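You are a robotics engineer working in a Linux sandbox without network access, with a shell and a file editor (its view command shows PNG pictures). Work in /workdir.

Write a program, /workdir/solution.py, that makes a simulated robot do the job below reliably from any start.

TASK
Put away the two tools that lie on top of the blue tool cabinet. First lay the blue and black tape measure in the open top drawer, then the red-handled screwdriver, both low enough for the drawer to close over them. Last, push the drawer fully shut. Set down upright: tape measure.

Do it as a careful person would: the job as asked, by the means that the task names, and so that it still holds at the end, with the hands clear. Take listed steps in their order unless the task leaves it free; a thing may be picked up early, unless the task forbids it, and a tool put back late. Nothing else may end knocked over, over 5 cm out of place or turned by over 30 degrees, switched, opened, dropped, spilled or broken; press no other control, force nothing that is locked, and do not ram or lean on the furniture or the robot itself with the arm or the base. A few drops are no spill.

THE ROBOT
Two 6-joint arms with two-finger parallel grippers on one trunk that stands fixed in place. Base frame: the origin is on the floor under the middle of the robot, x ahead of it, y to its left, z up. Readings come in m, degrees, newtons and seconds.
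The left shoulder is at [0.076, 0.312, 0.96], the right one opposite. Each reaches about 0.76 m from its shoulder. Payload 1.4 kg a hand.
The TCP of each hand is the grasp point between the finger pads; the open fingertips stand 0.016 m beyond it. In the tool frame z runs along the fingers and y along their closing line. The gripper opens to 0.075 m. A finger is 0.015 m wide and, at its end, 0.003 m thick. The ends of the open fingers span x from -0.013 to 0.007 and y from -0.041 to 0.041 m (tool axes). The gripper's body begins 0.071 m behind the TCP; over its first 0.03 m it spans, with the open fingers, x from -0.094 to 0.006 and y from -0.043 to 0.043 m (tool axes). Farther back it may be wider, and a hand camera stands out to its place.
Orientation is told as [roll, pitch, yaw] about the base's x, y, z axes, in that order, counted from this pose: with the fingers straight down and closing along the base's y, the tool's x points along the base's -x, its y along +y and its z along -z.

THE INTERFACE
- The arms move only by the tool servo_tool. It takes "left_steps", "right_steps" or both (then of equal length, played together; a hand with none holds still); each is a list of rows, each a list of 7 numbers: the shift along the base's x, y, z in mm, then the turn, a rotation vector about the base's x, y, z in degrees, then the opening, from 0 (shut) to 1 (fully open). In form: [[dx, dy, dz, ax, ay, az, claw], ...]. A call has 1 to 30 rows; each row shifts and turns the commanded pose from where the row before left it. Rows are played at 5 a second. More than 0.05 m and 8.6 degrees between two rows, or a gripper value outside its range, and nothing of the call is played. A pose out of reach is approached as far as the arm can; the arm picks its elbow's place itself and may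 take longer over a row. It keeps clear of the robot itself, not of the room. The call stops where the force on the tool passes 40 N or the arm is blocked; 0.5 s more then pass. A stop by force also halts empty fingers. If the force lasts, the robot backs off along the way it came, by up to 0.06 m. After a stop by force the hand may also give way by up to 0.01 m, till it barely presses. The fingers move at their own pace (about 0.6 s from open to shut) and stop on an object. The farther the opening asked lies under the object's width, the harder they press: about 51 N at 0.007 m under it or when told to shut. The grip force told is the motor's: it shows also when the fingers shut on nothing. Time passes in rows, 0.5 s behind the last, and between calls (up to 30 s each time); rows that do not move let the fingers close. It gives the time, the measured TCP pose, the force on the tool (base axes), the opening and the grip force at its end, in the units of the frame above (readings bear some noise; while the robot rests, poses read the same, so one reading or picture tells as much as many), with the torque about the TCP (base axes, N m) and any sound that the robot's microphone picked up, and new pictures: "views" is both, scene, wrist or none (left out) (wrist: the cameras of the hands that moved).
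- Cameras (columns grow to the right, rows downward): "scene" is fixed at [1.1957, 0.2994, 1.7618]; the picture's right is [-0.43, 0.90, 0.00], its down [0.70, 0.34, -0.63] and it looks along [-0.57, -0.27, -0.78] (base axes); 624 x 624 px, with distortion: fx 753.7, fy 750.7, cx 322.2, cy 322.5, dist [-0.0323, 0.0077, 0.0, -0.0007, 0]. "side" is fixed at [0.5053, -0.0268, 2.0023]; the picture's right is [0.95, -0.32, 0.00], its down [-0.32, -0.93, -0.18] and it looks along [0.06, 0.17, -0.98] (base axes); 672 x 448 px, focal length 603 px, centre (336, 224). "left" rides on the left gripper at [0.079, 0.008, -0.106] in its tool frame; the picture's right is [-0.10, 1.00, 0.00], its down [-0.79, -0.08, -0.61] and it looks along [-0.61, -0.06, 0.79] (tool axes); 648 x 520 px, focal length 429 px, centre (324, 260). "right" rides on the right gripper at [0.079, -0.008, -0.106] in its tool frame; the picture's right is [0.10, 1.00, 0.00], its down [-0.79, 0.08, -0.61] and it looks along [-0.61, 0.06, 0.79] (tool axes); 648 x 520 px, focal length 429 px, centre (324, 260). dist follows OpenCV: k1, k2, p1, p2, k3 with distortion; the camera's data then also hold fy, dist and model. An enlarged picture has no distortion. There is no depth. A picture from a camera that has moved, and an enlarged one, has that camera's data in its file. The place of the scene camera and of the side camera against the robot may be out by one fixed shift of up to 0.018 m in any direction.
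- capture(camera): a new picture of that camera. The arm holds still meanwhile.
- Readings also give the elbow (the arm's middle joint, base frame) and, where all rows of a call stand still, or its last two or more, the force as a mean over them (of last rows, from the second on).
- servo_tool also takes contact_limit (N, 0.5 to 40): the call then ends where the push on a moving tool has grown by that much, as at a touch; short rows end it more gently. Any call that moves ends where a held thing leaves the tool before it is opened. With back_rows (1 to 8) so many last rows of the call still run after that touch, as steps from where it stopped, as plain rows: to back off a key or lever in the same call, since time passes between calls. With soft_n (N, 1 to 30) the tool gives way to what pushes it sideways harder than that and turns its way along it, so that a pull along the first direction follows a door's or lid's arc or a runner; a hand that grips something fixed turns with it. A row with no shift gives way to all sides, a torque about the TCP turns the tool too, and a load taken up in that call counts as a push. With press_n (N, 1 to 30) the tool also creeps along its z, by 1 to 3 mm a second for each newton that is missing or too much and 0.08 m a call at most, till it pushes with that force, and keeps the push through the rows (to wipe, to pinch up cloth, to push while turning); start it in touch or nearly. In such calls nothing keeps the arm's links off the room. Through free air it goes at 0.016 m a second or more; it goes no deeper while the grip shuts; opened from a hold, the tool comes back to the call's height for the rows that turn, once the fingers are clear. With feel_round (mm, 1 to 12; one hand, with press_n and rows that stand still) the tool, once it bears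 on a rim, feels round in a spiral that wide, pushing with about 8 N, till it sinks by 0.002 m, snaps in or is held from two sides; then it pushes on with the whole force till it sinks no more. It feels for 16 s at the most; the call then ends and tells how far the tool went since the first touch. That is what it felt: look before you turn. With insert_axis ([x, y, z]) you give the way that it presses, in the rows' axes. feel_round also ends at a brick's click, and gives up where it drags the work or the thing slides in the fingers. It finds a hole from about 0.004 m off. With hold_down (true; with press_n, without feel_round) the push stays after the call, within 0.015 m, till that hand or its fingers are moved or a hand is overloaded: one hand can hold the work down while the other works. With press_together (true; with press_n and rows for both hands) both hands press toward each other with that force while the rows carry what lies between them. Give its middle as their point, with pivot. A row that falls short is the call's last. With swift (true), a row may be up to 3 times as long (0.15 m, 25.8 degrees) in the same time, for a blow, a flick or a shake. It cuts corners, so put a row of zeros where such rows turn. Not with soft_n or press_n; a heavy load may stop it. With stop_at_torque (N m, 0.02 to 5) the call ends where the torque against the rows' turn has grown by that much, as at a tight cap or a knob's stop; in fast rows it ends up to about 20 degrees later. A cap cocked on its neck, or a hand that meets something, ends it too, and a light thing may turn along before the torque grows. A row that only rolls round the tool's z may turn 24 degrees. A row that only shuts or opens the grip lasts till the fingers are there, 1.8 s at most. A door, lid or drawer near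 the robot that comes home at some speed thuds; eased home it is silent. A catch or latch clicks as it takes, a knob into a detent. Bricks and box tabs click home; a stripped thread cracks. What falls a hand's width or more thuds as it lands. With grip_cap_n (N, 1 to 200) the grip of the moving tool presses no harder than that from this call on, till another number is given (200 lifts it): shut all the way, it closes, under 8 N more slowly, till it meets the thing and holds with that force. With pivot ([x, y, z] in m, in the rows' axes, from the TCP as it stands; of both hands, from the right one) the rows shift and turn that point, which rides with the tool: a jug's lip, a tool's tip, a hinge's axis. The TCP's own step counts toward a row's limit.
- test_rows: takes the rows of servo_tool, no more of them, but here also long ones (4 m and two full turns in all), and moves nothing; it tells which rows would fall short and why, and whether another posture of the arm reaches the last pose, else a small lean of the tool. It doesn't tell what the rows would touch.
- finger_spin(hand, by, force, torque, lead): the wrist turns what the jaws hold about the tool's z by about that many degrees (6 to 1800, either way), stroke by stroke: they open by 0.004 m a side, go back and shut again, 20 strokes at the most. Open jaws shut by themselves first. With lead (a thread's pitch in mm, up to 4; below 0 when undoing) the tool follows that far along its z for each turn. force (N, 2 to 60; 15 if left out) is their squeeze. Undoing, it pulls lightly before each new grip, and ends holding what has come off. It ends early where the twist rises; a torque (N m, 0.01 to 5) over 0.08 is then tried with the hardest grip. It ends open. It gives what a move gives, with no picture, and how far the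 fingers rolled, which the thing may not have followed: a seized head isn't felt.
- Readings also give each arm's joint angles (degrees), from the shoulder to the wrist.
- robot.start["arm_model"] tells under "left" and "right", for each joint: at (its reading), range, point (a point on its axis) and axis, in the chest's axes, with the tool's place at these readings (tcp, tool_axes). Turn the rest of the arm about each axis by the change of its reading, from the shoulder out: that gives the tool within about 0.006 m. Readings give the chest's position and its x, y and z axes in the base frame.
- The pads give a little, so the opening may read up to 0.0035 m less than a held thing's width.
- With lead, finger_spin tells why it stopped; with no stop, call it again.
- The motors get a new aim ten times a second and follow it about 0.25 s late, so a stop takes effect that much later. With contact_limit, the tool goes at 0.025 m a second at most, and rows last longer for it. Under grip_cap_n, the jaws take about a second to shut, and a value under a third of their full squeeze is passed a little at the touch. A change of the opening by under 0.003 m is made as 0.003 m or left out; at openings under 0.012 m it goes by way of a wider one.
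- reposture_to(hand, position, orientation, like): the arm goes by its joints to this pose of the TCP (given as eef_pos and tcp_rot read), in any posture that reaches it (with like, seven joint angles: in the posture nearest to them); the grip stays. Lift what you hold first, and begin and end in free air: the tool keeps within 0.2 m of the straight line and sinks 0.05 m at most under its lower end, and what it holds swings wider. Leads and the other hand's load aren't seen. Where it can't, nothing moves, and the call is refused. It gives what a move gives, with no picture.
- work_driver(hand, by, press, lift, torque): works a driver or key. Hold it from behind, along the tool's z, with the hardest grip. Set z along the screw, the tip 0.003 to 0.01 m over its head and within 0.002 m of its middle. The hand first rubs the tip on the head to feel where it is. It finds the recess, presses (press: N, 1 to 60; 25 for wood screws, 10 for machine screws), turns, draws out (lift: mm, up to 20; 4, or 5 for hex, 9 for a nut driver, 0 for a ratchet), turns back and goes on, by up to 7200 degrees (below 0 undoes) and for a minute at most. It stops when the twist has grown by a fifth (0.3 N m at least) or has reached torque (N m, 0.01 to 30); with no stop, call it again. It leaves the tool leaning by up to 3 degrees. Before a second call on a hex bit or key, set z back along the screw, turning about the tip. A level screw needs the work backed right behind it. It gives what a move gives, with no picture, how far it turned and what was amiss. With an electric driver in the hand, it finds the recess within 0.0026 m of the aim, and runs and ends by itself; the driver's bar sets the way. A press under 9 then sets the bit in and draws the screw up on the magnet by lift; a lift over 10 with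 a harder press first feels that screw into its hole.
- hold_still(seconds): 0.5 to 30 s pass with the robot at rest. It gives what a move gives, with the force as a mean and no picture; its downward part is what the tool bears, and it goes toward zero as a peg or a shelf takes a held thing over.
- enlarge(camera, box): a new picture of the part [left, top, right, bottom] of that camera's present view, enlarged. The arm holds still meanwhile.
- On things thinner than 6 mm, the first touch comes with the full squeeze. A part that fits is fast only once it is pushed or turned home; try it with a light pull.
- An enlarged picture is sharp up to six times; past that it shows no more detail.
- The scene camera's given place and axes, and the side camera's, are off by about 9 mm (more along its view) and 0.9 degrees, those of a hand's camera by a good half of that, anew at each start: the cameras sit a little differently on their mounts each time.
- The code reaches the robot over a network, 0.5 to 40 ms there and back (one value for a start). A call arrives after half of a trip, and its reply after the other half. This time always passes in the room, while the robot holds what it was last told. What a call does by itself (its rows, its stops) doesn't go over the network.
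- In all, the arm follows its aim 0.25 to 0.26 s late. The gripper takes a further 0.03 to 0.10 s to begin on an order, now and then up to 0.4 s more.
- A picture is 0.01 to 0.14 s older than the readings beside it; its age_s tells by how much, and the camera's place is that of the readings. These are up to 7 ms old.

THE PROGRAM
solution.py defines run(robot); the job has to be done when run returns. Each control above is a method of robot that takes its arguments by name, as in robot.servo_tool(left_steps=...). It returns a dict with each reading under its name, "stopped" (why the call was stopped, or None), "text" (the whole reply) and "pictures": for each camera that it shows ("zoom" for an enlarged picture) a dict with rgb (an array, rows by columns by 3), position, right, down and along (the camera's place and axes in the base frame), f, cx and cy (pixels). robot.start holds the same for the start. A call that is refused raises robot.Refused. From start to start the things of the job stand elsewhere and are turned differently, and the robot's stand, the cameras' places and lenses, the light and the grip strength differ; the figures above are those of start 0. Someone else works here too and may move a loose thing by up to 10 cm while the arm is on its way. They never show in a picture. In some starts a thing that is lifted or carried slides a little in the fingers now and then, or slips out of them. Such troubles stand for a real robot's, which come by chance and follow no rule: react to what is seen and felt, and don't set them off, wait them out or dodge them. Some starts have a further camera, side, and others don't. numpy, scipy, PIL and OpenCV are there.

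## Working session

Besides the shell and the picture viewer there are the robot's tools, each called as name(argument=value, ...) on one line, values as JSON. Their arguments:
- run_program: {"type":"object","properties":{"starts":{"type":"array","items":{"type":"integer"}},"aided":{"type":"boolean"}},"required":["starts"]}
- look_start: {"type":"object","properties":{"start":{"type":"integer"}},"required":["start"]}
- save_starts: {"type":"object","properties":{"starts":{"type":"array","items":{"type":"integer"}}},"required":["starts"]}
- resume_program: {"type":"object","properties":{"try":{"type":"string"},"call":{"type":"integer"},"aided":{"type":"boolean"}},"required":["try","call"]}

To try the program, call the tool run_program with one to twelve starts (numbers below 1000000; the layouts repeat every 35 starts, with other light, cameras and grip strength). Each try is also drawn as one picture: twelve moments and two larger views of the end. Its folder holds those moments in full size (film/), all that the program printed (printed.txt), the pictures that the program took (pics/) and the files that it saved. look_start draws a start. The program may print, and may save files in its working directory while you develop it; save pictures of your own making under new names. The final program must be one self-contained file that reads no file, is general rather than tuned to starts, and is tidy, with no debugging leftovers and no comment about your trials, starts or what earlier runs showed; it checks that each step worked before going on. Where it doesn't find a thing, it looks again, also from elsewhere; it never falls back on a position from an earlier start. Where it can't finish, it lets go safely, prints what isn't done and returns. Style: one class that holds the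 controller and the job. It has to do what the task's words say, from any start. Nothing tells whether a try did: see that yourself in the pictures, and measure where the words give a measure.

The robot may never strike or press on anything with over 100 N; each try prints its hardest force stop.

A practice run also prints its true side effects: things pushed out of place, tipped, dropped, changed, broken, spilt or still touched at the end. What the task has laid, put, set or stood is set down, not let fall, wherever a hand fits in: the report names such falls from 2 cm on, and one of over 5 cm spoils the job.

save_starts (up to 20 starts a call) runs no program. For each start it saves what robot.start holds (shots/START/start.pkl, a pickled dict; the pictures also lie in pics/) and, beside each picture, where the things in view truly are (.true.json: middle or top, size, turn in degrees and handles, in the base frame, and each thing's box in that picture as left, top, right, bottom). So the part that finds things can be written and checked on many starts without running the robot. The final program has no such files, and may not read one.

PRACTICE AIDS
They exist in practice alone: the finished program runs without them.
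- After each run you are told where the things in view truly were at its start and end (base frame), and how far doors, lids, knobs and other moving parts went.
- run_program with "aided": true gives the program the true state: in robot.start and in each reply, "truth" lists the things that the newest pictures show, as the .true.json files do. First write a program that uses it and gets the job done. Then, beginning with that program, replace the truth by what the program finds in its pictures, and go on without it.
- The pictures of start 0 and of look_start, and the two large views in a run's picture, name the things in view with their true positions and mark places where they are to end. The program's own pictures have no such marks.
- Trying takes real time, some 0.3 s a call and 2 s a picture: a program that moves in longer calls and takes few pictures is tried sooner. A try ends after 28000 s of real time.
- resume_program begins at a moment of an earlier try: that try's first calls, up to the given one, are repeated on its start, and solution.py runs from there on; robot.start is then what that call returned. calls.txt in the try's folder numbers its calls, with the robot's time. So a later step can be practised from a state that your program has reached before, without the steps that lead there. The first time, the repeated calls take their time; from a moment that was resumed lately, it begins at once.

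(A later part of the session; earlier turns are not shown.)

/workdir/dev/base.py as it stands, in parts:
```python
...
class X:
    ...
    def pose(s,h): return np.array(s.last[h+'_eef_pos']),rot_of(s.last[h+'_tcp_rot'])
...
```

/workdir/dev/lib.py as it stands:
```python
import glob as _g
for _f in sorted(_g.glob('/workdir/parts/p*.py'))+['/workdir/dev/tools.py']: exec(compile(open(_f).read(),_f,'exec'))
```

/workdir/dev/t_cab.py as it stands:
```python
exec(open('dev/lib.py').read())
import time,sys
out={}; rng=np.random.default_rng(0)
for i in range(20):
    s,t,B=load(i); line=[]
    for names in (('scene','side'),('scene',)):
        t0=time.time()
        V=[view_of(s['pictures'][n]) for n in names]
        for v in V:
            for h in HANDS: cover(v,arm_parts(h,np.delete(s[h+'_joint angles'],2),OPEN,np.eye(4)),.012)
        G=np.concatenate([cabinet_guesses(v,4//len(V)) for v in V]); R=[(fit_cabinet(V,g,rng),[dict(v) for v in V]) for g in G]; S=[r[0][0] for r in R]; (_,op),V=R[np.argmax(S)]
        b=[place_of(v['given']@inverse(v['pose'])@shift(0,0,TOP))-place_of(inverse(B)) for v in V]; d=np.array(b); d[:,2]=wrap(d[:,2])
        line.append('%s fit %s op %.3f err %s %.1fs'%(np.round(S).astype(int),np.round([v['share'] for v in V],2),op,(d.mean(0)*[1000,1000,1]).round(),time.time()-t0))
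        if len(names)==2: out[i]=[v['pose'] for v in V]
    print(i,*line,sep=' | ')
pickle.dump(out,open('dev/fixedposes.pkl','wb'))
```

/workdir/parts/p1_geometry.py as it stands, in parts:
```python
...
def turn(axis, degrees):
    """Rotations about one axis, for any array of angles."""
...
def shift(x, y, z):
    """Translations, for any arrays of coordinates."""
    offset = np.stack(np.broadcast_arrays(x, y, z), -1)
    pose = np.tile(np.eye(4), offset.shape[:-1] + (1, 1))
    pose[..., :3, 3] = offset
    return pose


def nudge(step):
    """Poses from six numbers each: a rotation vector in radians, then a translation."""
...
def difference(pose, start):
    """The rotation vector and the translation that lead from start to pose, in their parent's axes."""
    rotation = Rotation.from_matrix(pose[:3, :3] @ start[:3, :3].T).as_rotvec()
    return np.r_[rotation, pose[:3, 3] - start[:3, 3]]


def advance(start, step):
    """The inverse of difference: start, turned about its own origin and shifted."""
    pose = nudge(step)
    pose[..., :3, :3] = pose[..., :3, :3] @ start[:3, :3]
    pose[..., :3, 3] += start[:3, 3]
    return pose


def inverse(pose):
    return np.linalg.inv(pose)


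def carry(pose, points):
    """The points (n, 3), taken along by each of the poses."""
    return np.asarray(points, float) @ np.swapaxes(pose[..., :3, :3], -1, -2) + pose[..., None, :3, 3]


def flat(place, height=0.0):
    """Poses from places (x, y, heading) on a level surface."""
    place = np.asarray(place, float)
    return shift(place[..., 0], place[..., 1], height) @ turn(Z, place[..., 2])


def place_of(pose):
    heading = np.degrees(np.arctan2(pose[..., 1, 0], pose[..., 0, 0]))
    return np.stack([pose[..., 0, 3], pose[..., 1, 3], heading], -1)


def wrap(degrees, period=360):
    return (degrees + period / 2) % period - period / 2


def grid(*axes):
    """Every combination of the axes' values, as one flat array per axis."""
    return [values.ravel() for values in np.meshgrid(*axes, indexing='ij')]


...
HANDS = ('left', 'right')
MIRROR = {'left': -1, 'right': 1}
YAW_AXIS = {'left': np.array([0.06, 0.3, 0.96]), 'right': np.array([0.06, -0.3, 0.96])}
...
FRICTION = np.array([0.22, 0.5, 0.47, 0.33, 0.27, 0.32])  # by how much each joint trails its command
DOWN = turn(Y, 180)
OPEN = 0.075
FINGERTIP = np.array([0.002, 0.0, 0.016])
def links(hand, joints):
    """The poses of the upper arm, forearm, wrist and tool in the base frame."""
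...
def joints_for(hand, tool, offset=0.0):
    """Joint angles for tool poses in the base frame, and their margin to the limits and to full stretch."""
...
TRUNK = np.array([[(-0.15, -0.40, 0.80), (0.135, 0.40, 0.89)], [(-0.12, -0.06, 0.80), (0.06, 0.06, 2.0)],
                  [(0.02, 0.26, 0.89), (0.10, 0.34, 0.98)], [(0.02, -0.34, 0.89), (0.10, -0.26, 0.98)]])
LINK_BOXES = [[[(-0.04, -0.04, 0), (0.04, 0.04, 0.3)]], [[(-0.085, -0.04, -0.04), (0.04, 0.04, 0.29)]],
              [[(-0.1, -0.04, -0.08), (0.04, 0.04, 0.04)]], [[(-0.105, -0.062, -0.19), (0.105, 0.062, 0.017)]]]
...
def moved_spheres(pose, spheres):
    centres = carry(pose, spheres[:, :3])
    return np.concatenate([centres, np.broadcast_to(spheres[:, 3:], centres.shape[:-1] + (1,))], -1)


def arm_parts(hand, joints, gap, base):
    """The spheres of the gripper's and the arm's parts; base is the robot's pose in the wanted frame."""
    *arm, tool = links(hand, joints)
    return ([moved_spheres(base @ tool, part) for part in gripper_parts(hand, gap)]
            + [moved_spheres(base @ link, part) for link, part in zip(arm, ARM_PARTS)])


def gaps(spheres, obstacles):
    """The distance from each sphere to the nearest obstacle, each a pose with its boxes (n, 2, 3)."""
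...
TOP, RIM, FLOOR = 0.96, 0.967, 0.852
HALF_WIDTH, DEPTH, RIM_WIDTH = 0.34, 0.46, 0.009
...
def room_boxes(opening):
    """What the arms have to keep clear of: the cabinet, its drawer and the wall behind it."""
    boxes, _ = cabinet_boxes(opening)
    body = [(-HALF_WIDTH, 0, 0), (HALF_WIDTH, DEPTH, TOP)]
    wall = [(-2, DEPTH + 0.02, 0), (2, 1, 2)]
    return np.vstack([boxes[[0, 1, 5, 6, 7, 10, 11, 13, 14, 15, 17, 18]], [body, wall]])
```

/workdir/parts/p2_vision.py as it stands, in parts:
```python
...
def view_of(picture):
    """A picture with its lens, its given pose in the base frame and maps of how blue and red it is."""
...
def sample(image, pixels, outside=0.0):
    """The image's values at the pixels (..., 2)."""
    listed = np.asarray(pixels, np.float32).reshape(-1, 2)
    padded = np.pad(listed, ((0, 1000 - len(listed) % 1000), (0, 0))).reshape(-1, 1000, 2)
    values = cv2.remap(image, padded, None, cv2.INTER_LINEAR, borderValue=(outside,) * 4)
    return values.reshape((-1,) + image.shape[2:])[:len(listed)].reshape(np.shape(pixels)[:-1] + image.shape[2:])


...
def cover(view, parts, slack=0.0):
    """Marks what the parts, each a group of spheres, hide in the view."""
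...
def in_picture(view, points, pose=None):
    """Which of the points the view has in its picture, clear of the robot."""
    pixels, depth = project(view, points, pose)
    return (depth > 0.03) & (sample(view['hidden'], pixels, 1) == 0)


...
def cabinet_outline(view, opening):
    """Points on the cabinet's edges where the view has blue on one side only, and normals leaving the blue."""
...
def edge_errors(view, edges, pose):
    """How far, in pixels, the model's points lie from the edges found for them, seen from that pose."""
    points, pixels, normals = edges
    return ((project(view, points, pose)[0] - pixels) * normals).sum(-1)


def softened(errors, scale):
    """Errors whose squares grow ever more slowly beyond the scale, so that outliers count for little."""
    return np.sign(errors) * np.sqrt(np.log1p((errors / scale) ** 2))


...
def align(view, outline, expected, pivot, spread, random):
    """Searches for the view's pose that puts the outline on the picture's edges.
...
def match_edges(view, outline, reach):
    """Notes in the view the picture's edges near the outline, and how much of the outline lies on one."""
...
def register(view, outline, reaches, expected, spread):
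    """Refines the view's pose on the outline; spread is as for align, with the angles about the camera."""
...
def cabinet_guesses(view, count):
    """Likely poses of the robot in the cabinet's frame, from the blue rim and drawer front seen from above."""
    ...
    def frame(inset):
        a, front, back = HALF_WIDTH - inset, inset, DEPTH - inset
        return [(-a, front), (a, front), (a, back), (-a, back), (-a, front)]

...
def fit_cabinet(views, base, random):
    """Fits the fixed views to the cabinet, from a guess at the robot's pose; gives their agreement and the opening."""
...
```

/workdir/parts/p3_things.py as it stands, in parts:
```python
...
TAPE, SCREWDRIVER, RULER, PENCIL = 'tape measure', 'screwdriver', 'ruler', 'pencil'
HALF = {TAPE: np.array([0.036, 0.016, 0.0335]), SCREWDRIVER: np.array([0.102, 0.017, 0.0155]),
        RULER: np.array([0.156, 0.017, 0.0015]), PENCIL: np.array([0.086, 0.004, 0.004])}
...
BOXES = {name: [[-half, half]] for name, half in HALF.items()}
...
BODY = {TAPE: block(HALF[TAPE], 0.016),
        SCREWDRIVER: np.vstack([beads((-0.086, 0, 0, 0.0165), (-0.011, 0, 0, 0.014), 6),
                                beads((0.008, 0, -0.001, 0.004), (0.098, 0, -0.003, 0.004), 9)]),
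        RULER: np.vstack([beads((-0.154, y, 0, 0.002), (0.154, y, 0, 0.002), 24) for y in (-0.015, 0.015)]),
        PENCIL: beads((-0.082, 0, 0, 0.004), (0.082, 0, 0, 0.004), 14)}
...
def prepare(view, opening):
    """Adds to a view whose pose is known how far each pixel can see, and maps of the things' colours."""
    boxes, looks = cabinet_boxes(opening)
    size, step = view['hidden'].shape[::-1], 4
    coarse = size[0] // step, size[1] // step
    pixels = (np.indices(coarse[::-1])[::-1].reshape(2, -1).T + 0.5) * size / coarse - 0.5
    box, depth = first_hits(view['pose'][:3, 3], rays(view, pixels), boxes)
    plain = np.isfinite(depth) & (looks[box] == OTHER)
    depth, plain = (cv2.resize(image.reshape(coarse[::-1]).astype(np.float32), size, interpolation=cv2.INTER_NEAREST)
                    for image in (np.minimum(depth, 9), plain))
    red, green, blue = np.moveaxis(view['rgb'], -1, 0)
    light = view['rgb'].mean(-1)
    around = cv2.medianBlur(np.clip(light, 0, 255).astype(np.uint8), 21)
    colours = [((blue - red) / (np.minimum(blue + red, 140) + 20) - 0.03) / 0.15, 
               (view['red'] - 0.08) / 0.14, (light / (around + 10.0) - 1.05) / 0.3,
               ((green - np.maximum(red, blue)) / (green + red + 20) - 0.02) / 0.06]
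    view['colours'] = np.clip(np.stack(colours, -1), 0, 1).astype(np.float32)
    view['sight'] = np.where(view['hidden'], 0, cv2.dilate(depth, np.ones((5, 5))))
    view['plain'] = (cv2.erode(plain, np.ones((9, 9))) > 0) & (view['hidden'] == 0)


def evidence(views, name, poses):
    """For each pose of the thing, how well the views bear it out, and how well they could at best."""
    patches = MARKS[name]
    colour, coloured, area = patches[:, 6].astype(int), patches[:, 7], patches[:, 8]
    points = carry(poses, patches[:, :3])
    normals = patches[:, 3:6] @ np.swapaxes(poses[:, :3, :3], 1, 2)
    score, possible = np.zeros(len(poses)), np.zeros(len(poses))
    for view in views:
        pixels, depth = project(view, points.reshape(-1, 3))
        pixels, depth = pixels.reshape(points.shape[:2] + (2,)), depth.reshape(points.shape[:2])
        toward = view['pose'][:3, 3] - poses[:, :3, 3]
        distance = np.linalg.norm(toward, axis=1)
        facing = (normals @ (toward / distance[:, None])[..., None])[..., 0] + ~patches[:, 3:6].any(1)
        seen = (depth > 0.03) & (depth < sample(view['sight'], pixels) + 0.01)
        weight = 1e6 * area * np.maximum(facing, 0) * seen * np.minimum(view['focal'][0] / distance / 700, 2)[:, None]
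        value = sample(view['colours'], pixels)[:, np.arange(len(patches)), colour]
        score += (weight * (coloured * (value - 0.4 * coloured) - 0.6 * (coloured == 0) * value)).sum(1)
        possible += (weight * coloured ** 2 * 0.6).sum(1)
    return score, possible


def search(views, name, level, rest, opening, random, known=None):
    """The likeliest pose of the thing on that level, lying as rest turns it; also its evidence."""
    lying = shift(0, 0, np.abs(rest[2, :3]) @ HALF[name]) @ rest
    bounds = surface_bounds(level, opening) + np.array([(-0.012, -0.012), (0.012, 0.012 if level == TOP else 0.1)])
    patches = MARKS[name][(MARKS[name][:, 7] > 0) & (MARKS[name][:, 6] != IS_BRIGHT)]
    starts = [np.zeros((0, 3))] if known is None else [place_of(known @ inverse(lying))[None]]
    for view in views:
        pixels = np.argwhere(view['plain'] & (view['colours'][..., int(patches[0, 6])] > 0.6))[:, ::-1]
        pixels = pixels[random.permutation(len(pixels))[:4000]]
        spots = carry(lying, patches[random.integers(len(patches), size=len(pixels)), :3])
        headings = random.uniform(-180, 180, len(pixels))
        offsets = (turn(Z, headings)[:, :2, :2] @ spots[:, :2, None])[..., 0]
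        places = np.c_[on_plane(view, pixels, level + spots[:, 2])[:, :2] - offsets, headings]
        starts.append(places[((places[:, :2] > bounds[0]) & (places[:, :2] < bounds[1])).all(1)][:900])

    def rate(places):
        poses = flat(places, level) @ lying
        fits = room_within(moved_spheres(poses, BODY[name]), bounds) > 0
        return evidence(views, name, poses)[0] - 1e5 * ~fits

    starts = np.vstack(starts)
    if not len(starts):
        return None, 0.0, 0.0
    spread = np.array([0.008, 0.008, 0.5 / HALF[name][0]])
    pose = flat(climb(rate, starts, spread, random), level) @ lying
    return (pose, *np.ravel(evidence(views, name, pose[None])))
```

```bash
cd /workdir
cat > parts/p4_plans.py <<'EOF'

# ---------------------------------------------------------------- grips and strokes

def leaning(heading, tilt):
    """Tool orientations: the fingers point down and lean toward the heading, and they close across it."""
    return turn(Z, heading) @ turn(Y, -np.asarray(tilt, float)) @ DOWN


def fingertip_drop(tool):
    """How far the lower corner of the fingertips lies below the TCP."""
    corners = np.array([(0.003, 0, 0.016), (-0.01, 0, 0.016)])
    return -(corners @ tool[..., 2, :3, None])[..., 0].min(-1)


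def raised(pose, heights):
    """Each pose at each of these heights above itself, along a new last axis."""
    return shift(0, 0, np.asarray(heights, float)) @ pose[..., None, :, :]


def backed(pose, distances):
    """Each tool pose drawn back along the fingers by each of these distances, along a new last axis."""
    return pose[..., None, :, :] @ shift(0, 0, -np.asarray(distances, float))


def grips(name):
    """Tool poses in the thing's frame before and after the fingers have squared it, and how poor each is."""
    if name == RULER:
        end, tilt, spot = grid((0, 180), (45, 40, 50, 35, 30), (0.026, 0.018, 0.036))
        tool = leaning(0, tilt)
        tool = turn(Z, end) @ shift(spot - HALF[RULER][0], 0, -HALF[RULER][2]) @ tool @ shift(*-FINGERTIP)
        return tool, tool, np.abs(tilt - 45) / 10 + np.abs(spot - 0.026) / 0.03
    end, slant, tilt, spot = grid((0, 180), np.arange(-30, 31, 10), np.arange(-40, 66, 5), (0, 1))
    tool = leaning(end, tilt)
    if name == TAPE:
        point = shift(-0.01 * spot * np.cos(np.radians(end)) * np.sign(tilt), 0, 0.006 + 0.009 * spot)
    else:
        point = shift(-0.046 - 0.016 * spot, 0, fingertip_drop(tool) - HALF[name][2] + 0.002)
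    return point @ turn(Z, slant) @ tool, point @ tool, (slant / 25) ** 2 + (tilt / 70) ** 2 + 0.2 * spot


# Seen from above, as complex numbers: the centre of friction, its radius, and circles that make up the outline.
FOOTPRINT = {TAPE: (0.0, 0.028, np.add(*grid((-0.027, 0, 0.027), (-0.007j, 0.007j))), np.full(6, 0.008)),
             SCREWDRIVER: (-0.045, 0.035, np.r_[np.linspace(-0.086, -0.012, 6), np.linspace(0.006, 0.097, 14)] + 0j,
                           np.r_[0.016, 0.016, 0.015, 0.015, 0.014, 0.012, np.full(14, 0.004)])}


def pushed(name, centre, facing, tips, directions, friction):
    """Where a thing's centre of friction ends up, and how it faces, as the ruler moves along each stroke.

    Tips and directions (strokes, steps) tell where the ruler's far end is and which way the ruler points."""
    middle, radius, circles, radii = FOOTPRINT[name]
    strokes = np.arange(len(tips))
    centre, facing = np.broadcast_to(centre, len(tips)), np.broadcast_to(facing, len(tips))
    centres, facings = [centre], [facing]
    for tip, along, motion in zip(tips.T[1:], directions.T[1:], np.diff(tips).T):
        for _ in range(2):
            spots = (centre[:, None] + facing[:, None] * (circles - middle) - tip[:, None]) / along[:, None]
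            away = spots - np.clip(spots.real, -0.2, 0)
            depth = radii + 0.0015 - np.abs(away)
            deepest = strokes, depth.argmax(1)
            normal = np.exp(1j * np.angle(away[deepest])) * along
            lever = facing * (circles - middle)[deepest[1]] - radii[deepest[1]] * normal
            turning = (normal * lever.conj()) / radius
            push = np.maximum(depth[deepest], 0) / (1 + turning.imag ** 2)
            slip = (motion / normal).imag - push * turning.imag * turning.real
            drag = np.clip(slip / (1 + turning.real ** 2), -friction * push, friction * push)
            centre = centre + normal * (push + 1j * drag)
            facing = facing * np.exp(1j * (push * turning.imag + drag * turning.real) / radius)
            motion = 0 * motion
        centres.append(centre)
        facings.append(facing)
    return np.transpose(centres), np.transpose(facings)


def ruler_on_edge(tips, directions, side, slope, lean, height):
    """Poses of the ruler on its edge, sloping down to its far end; its face leans back from what it pushes."""
    attitude = turn(Z, np.degrees(np.angle(directions))) @ turn(Y, slope) @ turn(X, -side * (90 - lean))
    return shift(tips.real, tips.imag, height) @ attitude @ shift(-HALF[RULER][0], -side * HALF[RULER][1], 0)


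def paced(hand, corners, pace):
    """Joint angles along a path through the corners, a row apart: the hand goes about pace metres in each."""
    fine = np.vstack([np.linspace(one, other, 40) for one, other in zip(corners, corners[1:])])
    tools = links(hand, fine)[3]
    points = carry(tools, [(0, 0, 0), (0.2, 0, -0.15), (-0.1, 0, 0.1), (0, 0.2, -0.15)])
    effort = np.r_[0, np.cumsum(np.linalg.norm(np.diff(points, axis=0), axis=-1).max(1) / pace + 1e-9)]
    share = np.linspace(0, 1, int(effort[-1] * 1.2) + 3)[1:]
    eased = effort[-1] * (share - 0.2 * np.sin(2 * np.pi * share) / (2 * np.pi))
    return np.transpose([np.interp(eased, effort, angles) for angles in fine.T])
EOF
cat > parts/p5_job.py <<'EOF'

# ---------------------------------------------------------------- the job

class Setback(Exception):
    """A step has not worked; the job looks again and goes on from what it then sees."""


class Job:
    """The controller of the arms and cameras, and the job that is done with them."""

    def __init__(self, robot):
        self.robot, self.state = robot, robot.start
        self.random = np.random.default_rng(0)
        self.hand = HANDS[0]                                   # the hand that is at work
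        self.base = {}                                         # the robot's pose, as each arm has it
        self.offset = {hand: np.zeros(6) for hand in HANDS}    # true joint angles less those read
        self.mount = {hand: np.eye(4) for hand in HANDS}       # true pose of the hand's camera in its given one
        self.lead = {hand: np.zeros(6) for hand in HANDS}      # how far the command runs ahead for friction
        self.command = {hand: links(hand, self.read_joints(hand))[3] for hand in HANDS}
        self.claw = {hand: 1.0 for hand in HANDS}
        self.calibrated = set()
        self.cameras = {}                                      # true poses of the fixed cameras
        self.opening = None                                    # how far the drawer stands out
        self.things = {}                                       # poses of the things that lie about
        self.held, self.in_hand = None, None                   # what the hand holds, and its pose in the tool
        self.ruler_home = None                                 # where the ruler belongs, while it is borrowed

    # ------------------------------------------------------------ where the arm is and may go

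    def read_joints(self, hand):
        return np.delete(np.array(self.state[f'{hand}_joint angles'], float), 2)

    def joints(self, hand=None):
        hand = hand or self.hand
        return self.read_joints(hand) + self.offset[hand]

    def tool(self):
        return self.base[self.hand] @ links(self.hand, self.joints())[3]

    def gap(self, hand=None):
        return self.state[f'{hand or self.hand}_finger_gap']

    def solve(self, poses):
        return joints_for(self.hand, inverse(self.base[self.hand]) @ poses, self.offset[self.hand])

    def obstacles(self, without=(), opening=None):
        """The cabinet, the trunk, the other arm and the things, but for those named."""
        other = HANDS[self.hand == HANDS[0]]
        return ([(np.eye(4), room_boxes(self.opening if opening is None else opening)), (self.base[self.hand], TRUNK)]
                + [(self.base[other] @ link, boxes) for link, boxes in zip(links(other, self.joints(other)), LINK_BOXES)]
                + [(pose, BOXES[name]) for name, pose in self.things.items() if name not in without])

    def clearance(self, joints, obstacles, gap=None, load=None):
        """How far the arm in each posture keeps from the obstacles, with a load of spheres in the tool's frame."""
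        base = self.base[self.hand]
        parts = arm_parts(self.hand, joints, self.gap() if gap is None else gap, base)
        if load is None and self.held:
            load = moved_spheres(self.in_hand, BODY[self.held])
        if load is not None:
            parts.append(moved_spheres(base @ links(self.hand, joints)[3], load))
        return gaps(np.concatenate(parts, -2), obstacles).min(-1)

    def merit(self, paths, obstacles, gap, load=None):
        """Rates each path of tool poses by its room to the joints' limits and to obstacles; -inf if it has too little."""
        joints, margin = self.solve(paths)
        margin, room = margin.min(-1), np.zeros(len(paths))
        possible = np.flatnonzero(margin > 3)
        for batch in np.array_split(possible, len(possible) // 200 + 1):
            room[batch] = self.clearance(joints[batch], obstacles, gap, load).min(-1, initial=1)
        return np.where(room > 0.009, np.minimum(margin, 12) / 12 + np.minimum(room, 0.025) / 0.0125, -np.inf)

    def postures(self, count, margin):
        """Random postures over the cabinet and its drawer that keep that far from everything."""
        axis = carry(inverse(self.base[self.hand]), [(0, 0, TOP)])[0] - YAW_AXIS[self.hand]
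        facing = MIRROR[self.hand] * np.degrees(np.arctan2(axis[1], axis[0]))
        joints = self.random.uniform((facing - 40, -20, 30, -50, 35, -100), (facing + 40, 55, 130, 82, 145, 100),
                                     (count, 6))
        tools = self.base[self.hand] @ links(self.hand, joints)[3]
        joints = joints[(tools[:, 2, 3] > TOP) & (tools[:, 2, 3] < 1.25) & (tools[:, 2, 2] < 0.3)]
        return joints[self.clearance(joints, self.obstacles()) > margin]

    def route(self, goal, margin):
        """The corners of a free path in joint space from where the arm is to the goal."""
        obstacles, ends = self.obstacles(), np.array([self.joints(), goal])
        room = self.clearance(ends, obstacles) - 0.003

        def free(one, other):
            path = np.linspace(one, other, int(np.abs(other - one).max() / 1.5) + 2)
            from_ends = np.abs(path[:, None] - ends).max(2)
            return (self.clearance(path, obstacles) > np.minimum((room + 0.0005 * from_ends).min(1), margin)).all()

        if free(*ends):
            return ends
        between = ends[0] + self.random.uniform(0, 1, (500, 1)) * (ends[1] - ends[0])
        between = between + self.random.normal(size=(500, 6)) * self.random.uniform(3, 18, (500, 1))
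        between = between[self.solve(self.base[self.hand] @ links(self.hand, between)[3])[1] > 3]
        nodes = np.vstack([ends, between[self.clearance(between, obstacles) > margin][:120], self.postures(150, margin)])
        lengths, proven = np.linalg.norm(nodes[:, None] - nodes, axis=2) + 10, set()
        for _ in range(400):
            before, order = shortest_path(lengths, indices=1, return_predecessors=True)[1], [0]
            while before[order[-1]] >= 0:
                order.append(before[order[-1]])
            if len(order) == 1:
                break
            for edge in zip(order, order[1:]):
                if edge not in proven and not free(*nodes[list(edge)]):
                    lengths[edge] = lengths[edge[::-1]] = np.inf
                    break
                proven.add(edge)
            else:
                return nodes[order]
        raise Setback('there is no free way for the arm')

    # ------------------------------------------------------------ moving

    def play(self, path, **options):
        """Moves the arm through the postures, one a row; tells whether a touch has stopped it."""
        hand, last, rows, aims = self.hand, self.joints(), [], []
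        for joints in path:
            self.lead[hand] = np.clip(self.lead[hand] + 3 * (joints - last), -FRICTION, FRICTION)
            last, aim = joints, links(hand, joints - self.offset[hand] + self.lead[hand])[3]
            step = difference(aim, self.command[hand])
            count = int(max(np.linalg.norm(step[:3]) / 0.14, np.linalg.norm(step[3:]) / 0.047)) + 1
            rows += [(np.r_[1000 * step[3:], np.degrees(step[:3])] / count).tolist() + [self.claw[hand]]] * count
            self.command[hand] = aim
        for first in range(0, len(rows), 30):
            self.state = self.robot.servo_tool(**{f'{hand}_steps': rows[first:first + 30]}, **options)
            short = any('out of reach' in key for key in self.state)
            LOG('  play', len(rows), options or '', 'tcp', self.tool()[:3, 3].round(4), 'err', (1000 * difference(self.tool(), self.base[hand] @ links(hand, last)[3])[3:]).round(1), 'F', self.state[f'{hand}_force'], 'gap', self.gap(), EXTRA(self.state))
            if self.state['stopped'] or short:
                self.lead[hand] = np.zeros(6)
                self.command[hand] = links(hand, self.read_joints(hand))[3]
                self.check_grip()
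                if 'contact_limit' not in options or short:
                    raise Setback(f"the arm has not got through: {self.state['stopped'] or 'out of reach'}")
                return True
        if 'contact_limit' not in options:
            trailing = difference(links(hand, self.read_joints(hand) + self.lead[hand])[3], self.command[hand])
            self.command[hand] = advance(self.command[hand], 0.7 * trailing)
        self.check_grip()
        return False

    def check_grip(self):
        if self.held and self.gap() < 0.02:
            name, self.held = self.held, None
            raise Setback(f'the {name} has slipped out of the fingers')

    def travel(self, goal, margin=0.025):
        """Goes round whatever is in the way to a tool pose, or to a posture."""
        goal = self.solve(goal)[0] if np.ndim(goal) == 2 else goal
        self.play(paced(self.hand, self.route(goal, margin), 0.025 if self.held else 0.035))

    def glide(self, pose, pace=0.015, **options):
        """Goes to the tool pose in a straight line; tells whether a touch has stopped it."""
        start = self.tool()
        step = difference(pose, start)
        count = int(max(np.linalg.norm(step[3:]), 0.25 * np.linalg.norm(step[:3])) / pace) + 1
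        joints, margin = self.solve(advance(start, np.arange(1, count + 1)[:, None] / count * step))
        if margin[-1] < -3:
            raise Setback('a pose is out of reach')
        return self.play(joints, **options)

    def settle(self, pose, pace=0.015, tolerance=0.003):
        """Goes to the tool pose in a straight line, and makes up for what the soft joints fall short."""
        for _ in range(4):
            self.glide(pose, pace)
            miss = difference(pose, self.tool())
            if np.linalg.norm(miss[3:]) < tolerance and np.linalg.norm(miss[:3]) < 0.02:
                break

    def touch_down(self, pose):
        """Sinks from just above the pose till the hand, or what it holds, bears on something; gives how far above."""
        for _ in range(3):
            touched = self.glide(shift(0, 0, -0.035) @ pose, 0.004, contact_limit=8)
            above = self.tool()[2, 3] - pose[2, 3]
            if above < 0.005 or not touched:
                break
        LOG('touch', touched, round(above, 4))
        return above

    def set_fingers(self, gap):
        self.claw[self.hand] = min(gap / OPEN, 1.0)
        self.state = self.robot.servo_tool(**{f'{self.hand}_steps': [[0.0] * 6 + [self.claw[self.hand]]] * 3})
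        LOG('  fingers', gap, self.gap(), self.state[f'{self.hand}_finger_force'], EXTRA(self.state))

    # ------------------------------------------------------------ looking

    def picture(self, camera):
        """A new view from that camera, with the arms marked in it."""
        self.state = self.robot.capture(camera=camera)
        view = view_of(self.state['pictures'][camera])
        if camera in HANDS:
            view['joints'] = self.read_joints(camera)
            view['in_tool'] = inverse(links(camera, view['joints'])[3]) @ view['given']
            view['pose'] = self.tool() @ view['in_tool']
            cover(view, arm_parts(camera, self.joints(), self.gap(), self.base[camera])[:3], 0.007)
            view['pose'] = view['pose'] @ self.mount[camera]
        elif camera in self.cameras:
            view['pose'] = self.cameras[camera]
        for hand in set(HANDS) - {camera}:
            cover(view, arm_parts(hand, self.joints(hand), self.gap(hand), self.base.get(hand, np.eye(4))), 0.008)
        return view

    def outline(self, view):
        return cabinet_outline(view, self.opening)

    def look(self):
        """New views from the fixed cameras and the working hand's, ready to find things in."""
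        views = [self.picture(camera) for camera in (*self.cameras, self.hand)]
        edges_only = self.without(views[-1], [self.held] if self.held else [])
        register(edges_only, self.outline, (4, 2), edges_only['pose'], (0.2, 0.2, 0.2, 0.002, 0.002, 0.002))
        LOG('look', round(edges_only['share'], 2), edges_only['count'], (difference(edges_only['pose'], views[-1]['pose']) * np.repeat([57.3, 1000], 3)).round(1))
        if edges_only['share'] > 0.6:
            views[-1]['pose'] = edges_only['pose']
        for view in views:
            prepare(view, self.opening)
        return views

    def without(self, view, names):
        """The view, with the named things marked as hiding what is behind them."""
        view = dict(view, hidden=view['hidden'].copy())
        poses = dict(self.things, **({self.held: self.tool() @ self.in_hand} if self.held else {}))
        cover(view, [moved_spheres(poses[name], BODY[name]) for name in names if name in poses], 0.007)
        return view

    def find_cabinet(self):
        """Finds the cabinet, and with it the true poses of the fixed cameras."""
        names = [camera for camera in self.robot.start['pictures'] if camera not in HANDS]
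        for attempt in range(4):
            views, fits = [self.picture(camera) for camera in names], []
            for guess in np.concatenate([cabinet_guesses(view, (4 + 2 * attempt) // len(views)) for view in views]):
                fits.append((*fit_cabinet(views, guess, self.random), [dict(view) for view in views]))
            agreement, self.opening, views = max(fits, key=lambda fit: fit[0])
            LOG('cabinet', round(agreement), self.opening, [round(view['share'], 2) for view in views])
            good = {name: view for name, view in zip(names, views) if view['share'] > 0.7 and view['count'] > 80}
            if good:
                break
            self.step_aside()
        else:
            raise Setback('the cabinet cannot be found')
        middle = shift(0, 0, TOP)
        places = np.array([place_of(view['given'] @ inverse(view['pose']) @ middle) for view in good.values()])
        places[:, 2] = places[0, 2] + wrap(places[:, 2] - places[0, 2])
        self.base = {hand: inverse(flat(places.mean(0))) for hand in HANDS}
        self.cameras = {name: view['pose'] for name, view in good.items()}

    def step_aside(self):
        """Raises both hands a little and draws them in, out of the fixed cameras' way."""
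        for self.hand in HANDS:
            joints = self.joints()
            tool = links(self.hand, joints)[3]
            high = joints_for(self.hand, shift(0, 0, max(1.02 - tool[2, 3], 0)) @ tool)[0]
            self.play(paced(self.hand, [joints, high, np.r_[high[0], max(high[1] - 12, -30), high[2:]]], 0.02))

    def rise(self):
        """Lifts the hand straight up, above the cabinet's top."""
        tool = self.tool()
        poses = raised(tool, np.arange(0, 1.03 - tool[2, 3], 0.005))
        poses = poses[self.solve(poses)[1] > 1]
        if len(poses):
            self.glide(poses[-1], 0.02)

    def vantages(self, points):
        """Postures that keep well clear of everything, and which of the points the hand's camera has in view from each."""
        view = self.without(self.picture(self.hand), [self.held] if self.held else [])
        joints = self.postures(5000, 0.03 if self.hand in self.calibrated else 0.055)
        cameras = self.base[self.hand] @ links(self.hand, joints)[3] @ view['in_tool'] @ self.mount[self.hand]
        return joints, cameras, in_picture(view, points, cameras)

    def calibrate(self):
        """Looks at the cabinet from several postures, to learn where the hand and its camera truly are."""
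        a = HALF_WIDTH
        along, y = grid(np.linspace(-a, a, 14), (0, DEPTH, -self.opening))
        x, across_top = grid((-a, a), np.linspace(0, DEPTH, 12))
        points = np.c_[np.r_[along, x], np.r_[y, across_top], np.r_[np.where(y < 0, 0.925, RIM), np.full(len(x), RIM)]]
        joints, cameras, seen = self.vantages(points)
        worth = np.sqrt(seen[:, :len(y)].sum(1) * seen[:, len(y):].sum(1)) * np.clip(cameras[:, 2, 3] - TOP, 0, 0.18)
        novelty, views = np.full(len(joints), 60.0), []
        for _ in range(14):
            choice = joints[(worth * novelty ** 0.7).argmax()]
            novelty = np.minimum(novelty, np.linalg.norm((joints - choice) * (1.2, 1, 0.7, 0.7, 1, 0.5), axis=1))
            self.travel(choice, 0.045)
            view = self.picture(self.hand)
            align(view, self.outline, view['pose'], self.tool()[:3, 3], (2.2, 2.2, 2.2, 0.012, 0.012, 0.008), self.random)
            register(view, self.outline, (5, 3), view['pose'], (1, 1, 1, 0.008, 0.008, 0.008))
            LOG('calib', choice.round(), round(view['share'], 2), view['count'])
            views += [view] if view['share'] > 0.7 and view['count'] > 70 else []
            if len(views) >= 7 and self.adjust(views):
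                self.calibrated.add(self.hand)
                return
        raise Setback("the hand's camera does not make out the cabinet")

    def adjust(self, views):
        """Fits the robot's pose, the joints' offsets, the camera's mount and the opening to the hand's views."""
        hand, base, opening, middle = self.hand, self.base[self.hand], self.opening, shift(0, 0, TOP)
        scale = np.r_[np.radians((0.5, 0.5, 1)), 0.02, 0.02, 0.004, (0.4, 1, 1, 2, 1.5, 3),
                      np.radians((0.4, 0.4, 0.4)), 0.004, 0.004, 0.007, 0.005]
        read, in_tool = (np.array([view[key] for view in views]) for key in ('joints', 'in_tool'))

        def model(numbers):
            values = numbers * scale
            return middle @ nudge(values[:6]) @ inverse(middle) @ base, values[6:12], nudge(values[12:18]), values[18]

        def cameras(numbers):
            robot, offset, mount, _ = model(numbers)
            return robot @ links(hand, read + offset)[3] @ in_tool @ mount

        def errors(numbers, width):
            misses = []
            for view, camera in zip(views, cameras(numbers)):
                points, *found = view['edges']
                drawn_out = np.outer(points[:, 1] < -0.05, (0, model(numbers)[3], 0))
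                misses.append(edge_errors(view, (points - drawn_out, *found), camera))
            return np.r_[0.3 * softened(np.concatenate(misses), width), numbers]

        numbers = np.zeros(len(scale))
        for width, reach in ((20, 0), (5, 0), (1.5, 6), (1.2, 4), (1.2, 3)):
            numbers = least_squares(errors, numbers, max_nfev=12, args=(width,)).x
            for view, camera in zip(views, cameras(numbers)):
                if reach:
                    view['pose'] = camera
                    match_edges(view, self.outline, reach)
        shares = [view['share'] for view in views]
        LOG('adjust', np.round(shares, 2), (numbers * scale * np.r_[[57.3] * 3, [1000] * 3, [1] * 6, [57.3] * 3, [1000] * 4]).round(1))
        if np.median(shares) < 0.6:
            return False
        self.base[hand], self.offset[hand], self.mount[hand], further = model(numbers)
        self.opening = opening + further
        return True
EOF
cat > dev/log.py <<'EOF'
np.set_printoptions(suppress=True,linewidth=250)
_LOG=open('log.txt','w')
def LOG(*a): print(*a,file=_LOG,flush=True)
def EXTRA(s): return '%.0fs '%s['clock']+' '.join(l[:110] for l in s['text'].split('\n') if l.strip() and not l.startswith(('left_','right_','clock','chest','left joints','right joints')))
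EOF
python3 - <<'EOF'
s=open('/workdir/parts/p3_things.py').read()
s=s.replace("view['sight'] = np.where(view['hidden'], 0, cv2.dilate(depth, np.ones((5, 5))))\n    view['plain'] = (cv2.erode(plain, np.ones((9, 9))) > 0) & (view['hidden'] == 0)","view['sight'] = cv2.dilate(depth, np.ones((5, 5)))\n    view['plain'] = cv2.erode(plain, np.ones((9, 9))) > 0")
s=s.replace("seen = (depth > 0.03) & (depth < sample(view['sight'], pixels) + 0.01)","seen = (depth > 0.03) & (depth < sample(view['sight'], pixels) + 0.01) & (sample(view['hidden'], pixels) == 0)")
s=s.replace("pixels = np.argwhere(view['plain'] & (view['colours'][..., int(patches[0, 6])] > 0.6))[:, ::-1]","coloured = view['colours'][..., int(patches[0, 6])] > 0.6\n        pixels = np.argwhere(coloured & view['plain'] & (view['hidden'] == 0))[:, ::-1]")
open('/workdir/parts/p3_things.py','w').write(s)
EOF
python3 -c "
import pickle; s=pickle.load(open('/workdir/shots/0/start.pkl','rb')); print([k for k in s]); print(s['text'][:300])"
```

```text
['stopped', 'text', 'clock', 'left_eef_pos', 'left_tcp_rot', 'left_force', 'left_moment', 'left_finger_gap', 'left_finger_force', 'left_joint angles', 'left_elbow', 'right_eef_pos', 'right_tcp_rot', 'right_force', 'right_moment', 'right_finger_gap', 'right_finger_force', 'right_joint angles', 'right_elbow', 'chest position', 'chest axes', 'pictures', 'arm_model']
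clock: 0.0
left_eef_pos: [0.2365, 0.4629, 1.0345]
left_tcp_rot: [0.5, 0.1, 0.3]
left_force: [-0.2, -0.5, 0.2]
left_moment: [-0.01, -0.01, 0.04]
left_finger_gap: 0.075
left_finger_force: 0.0
left_joint angles: [-36.2, 1.4, 0.0, 90.8, 87.7, 90.5, -35.9]
left_elbow: [0.0809, 0.3159, 1.224]
right_eef_po
```

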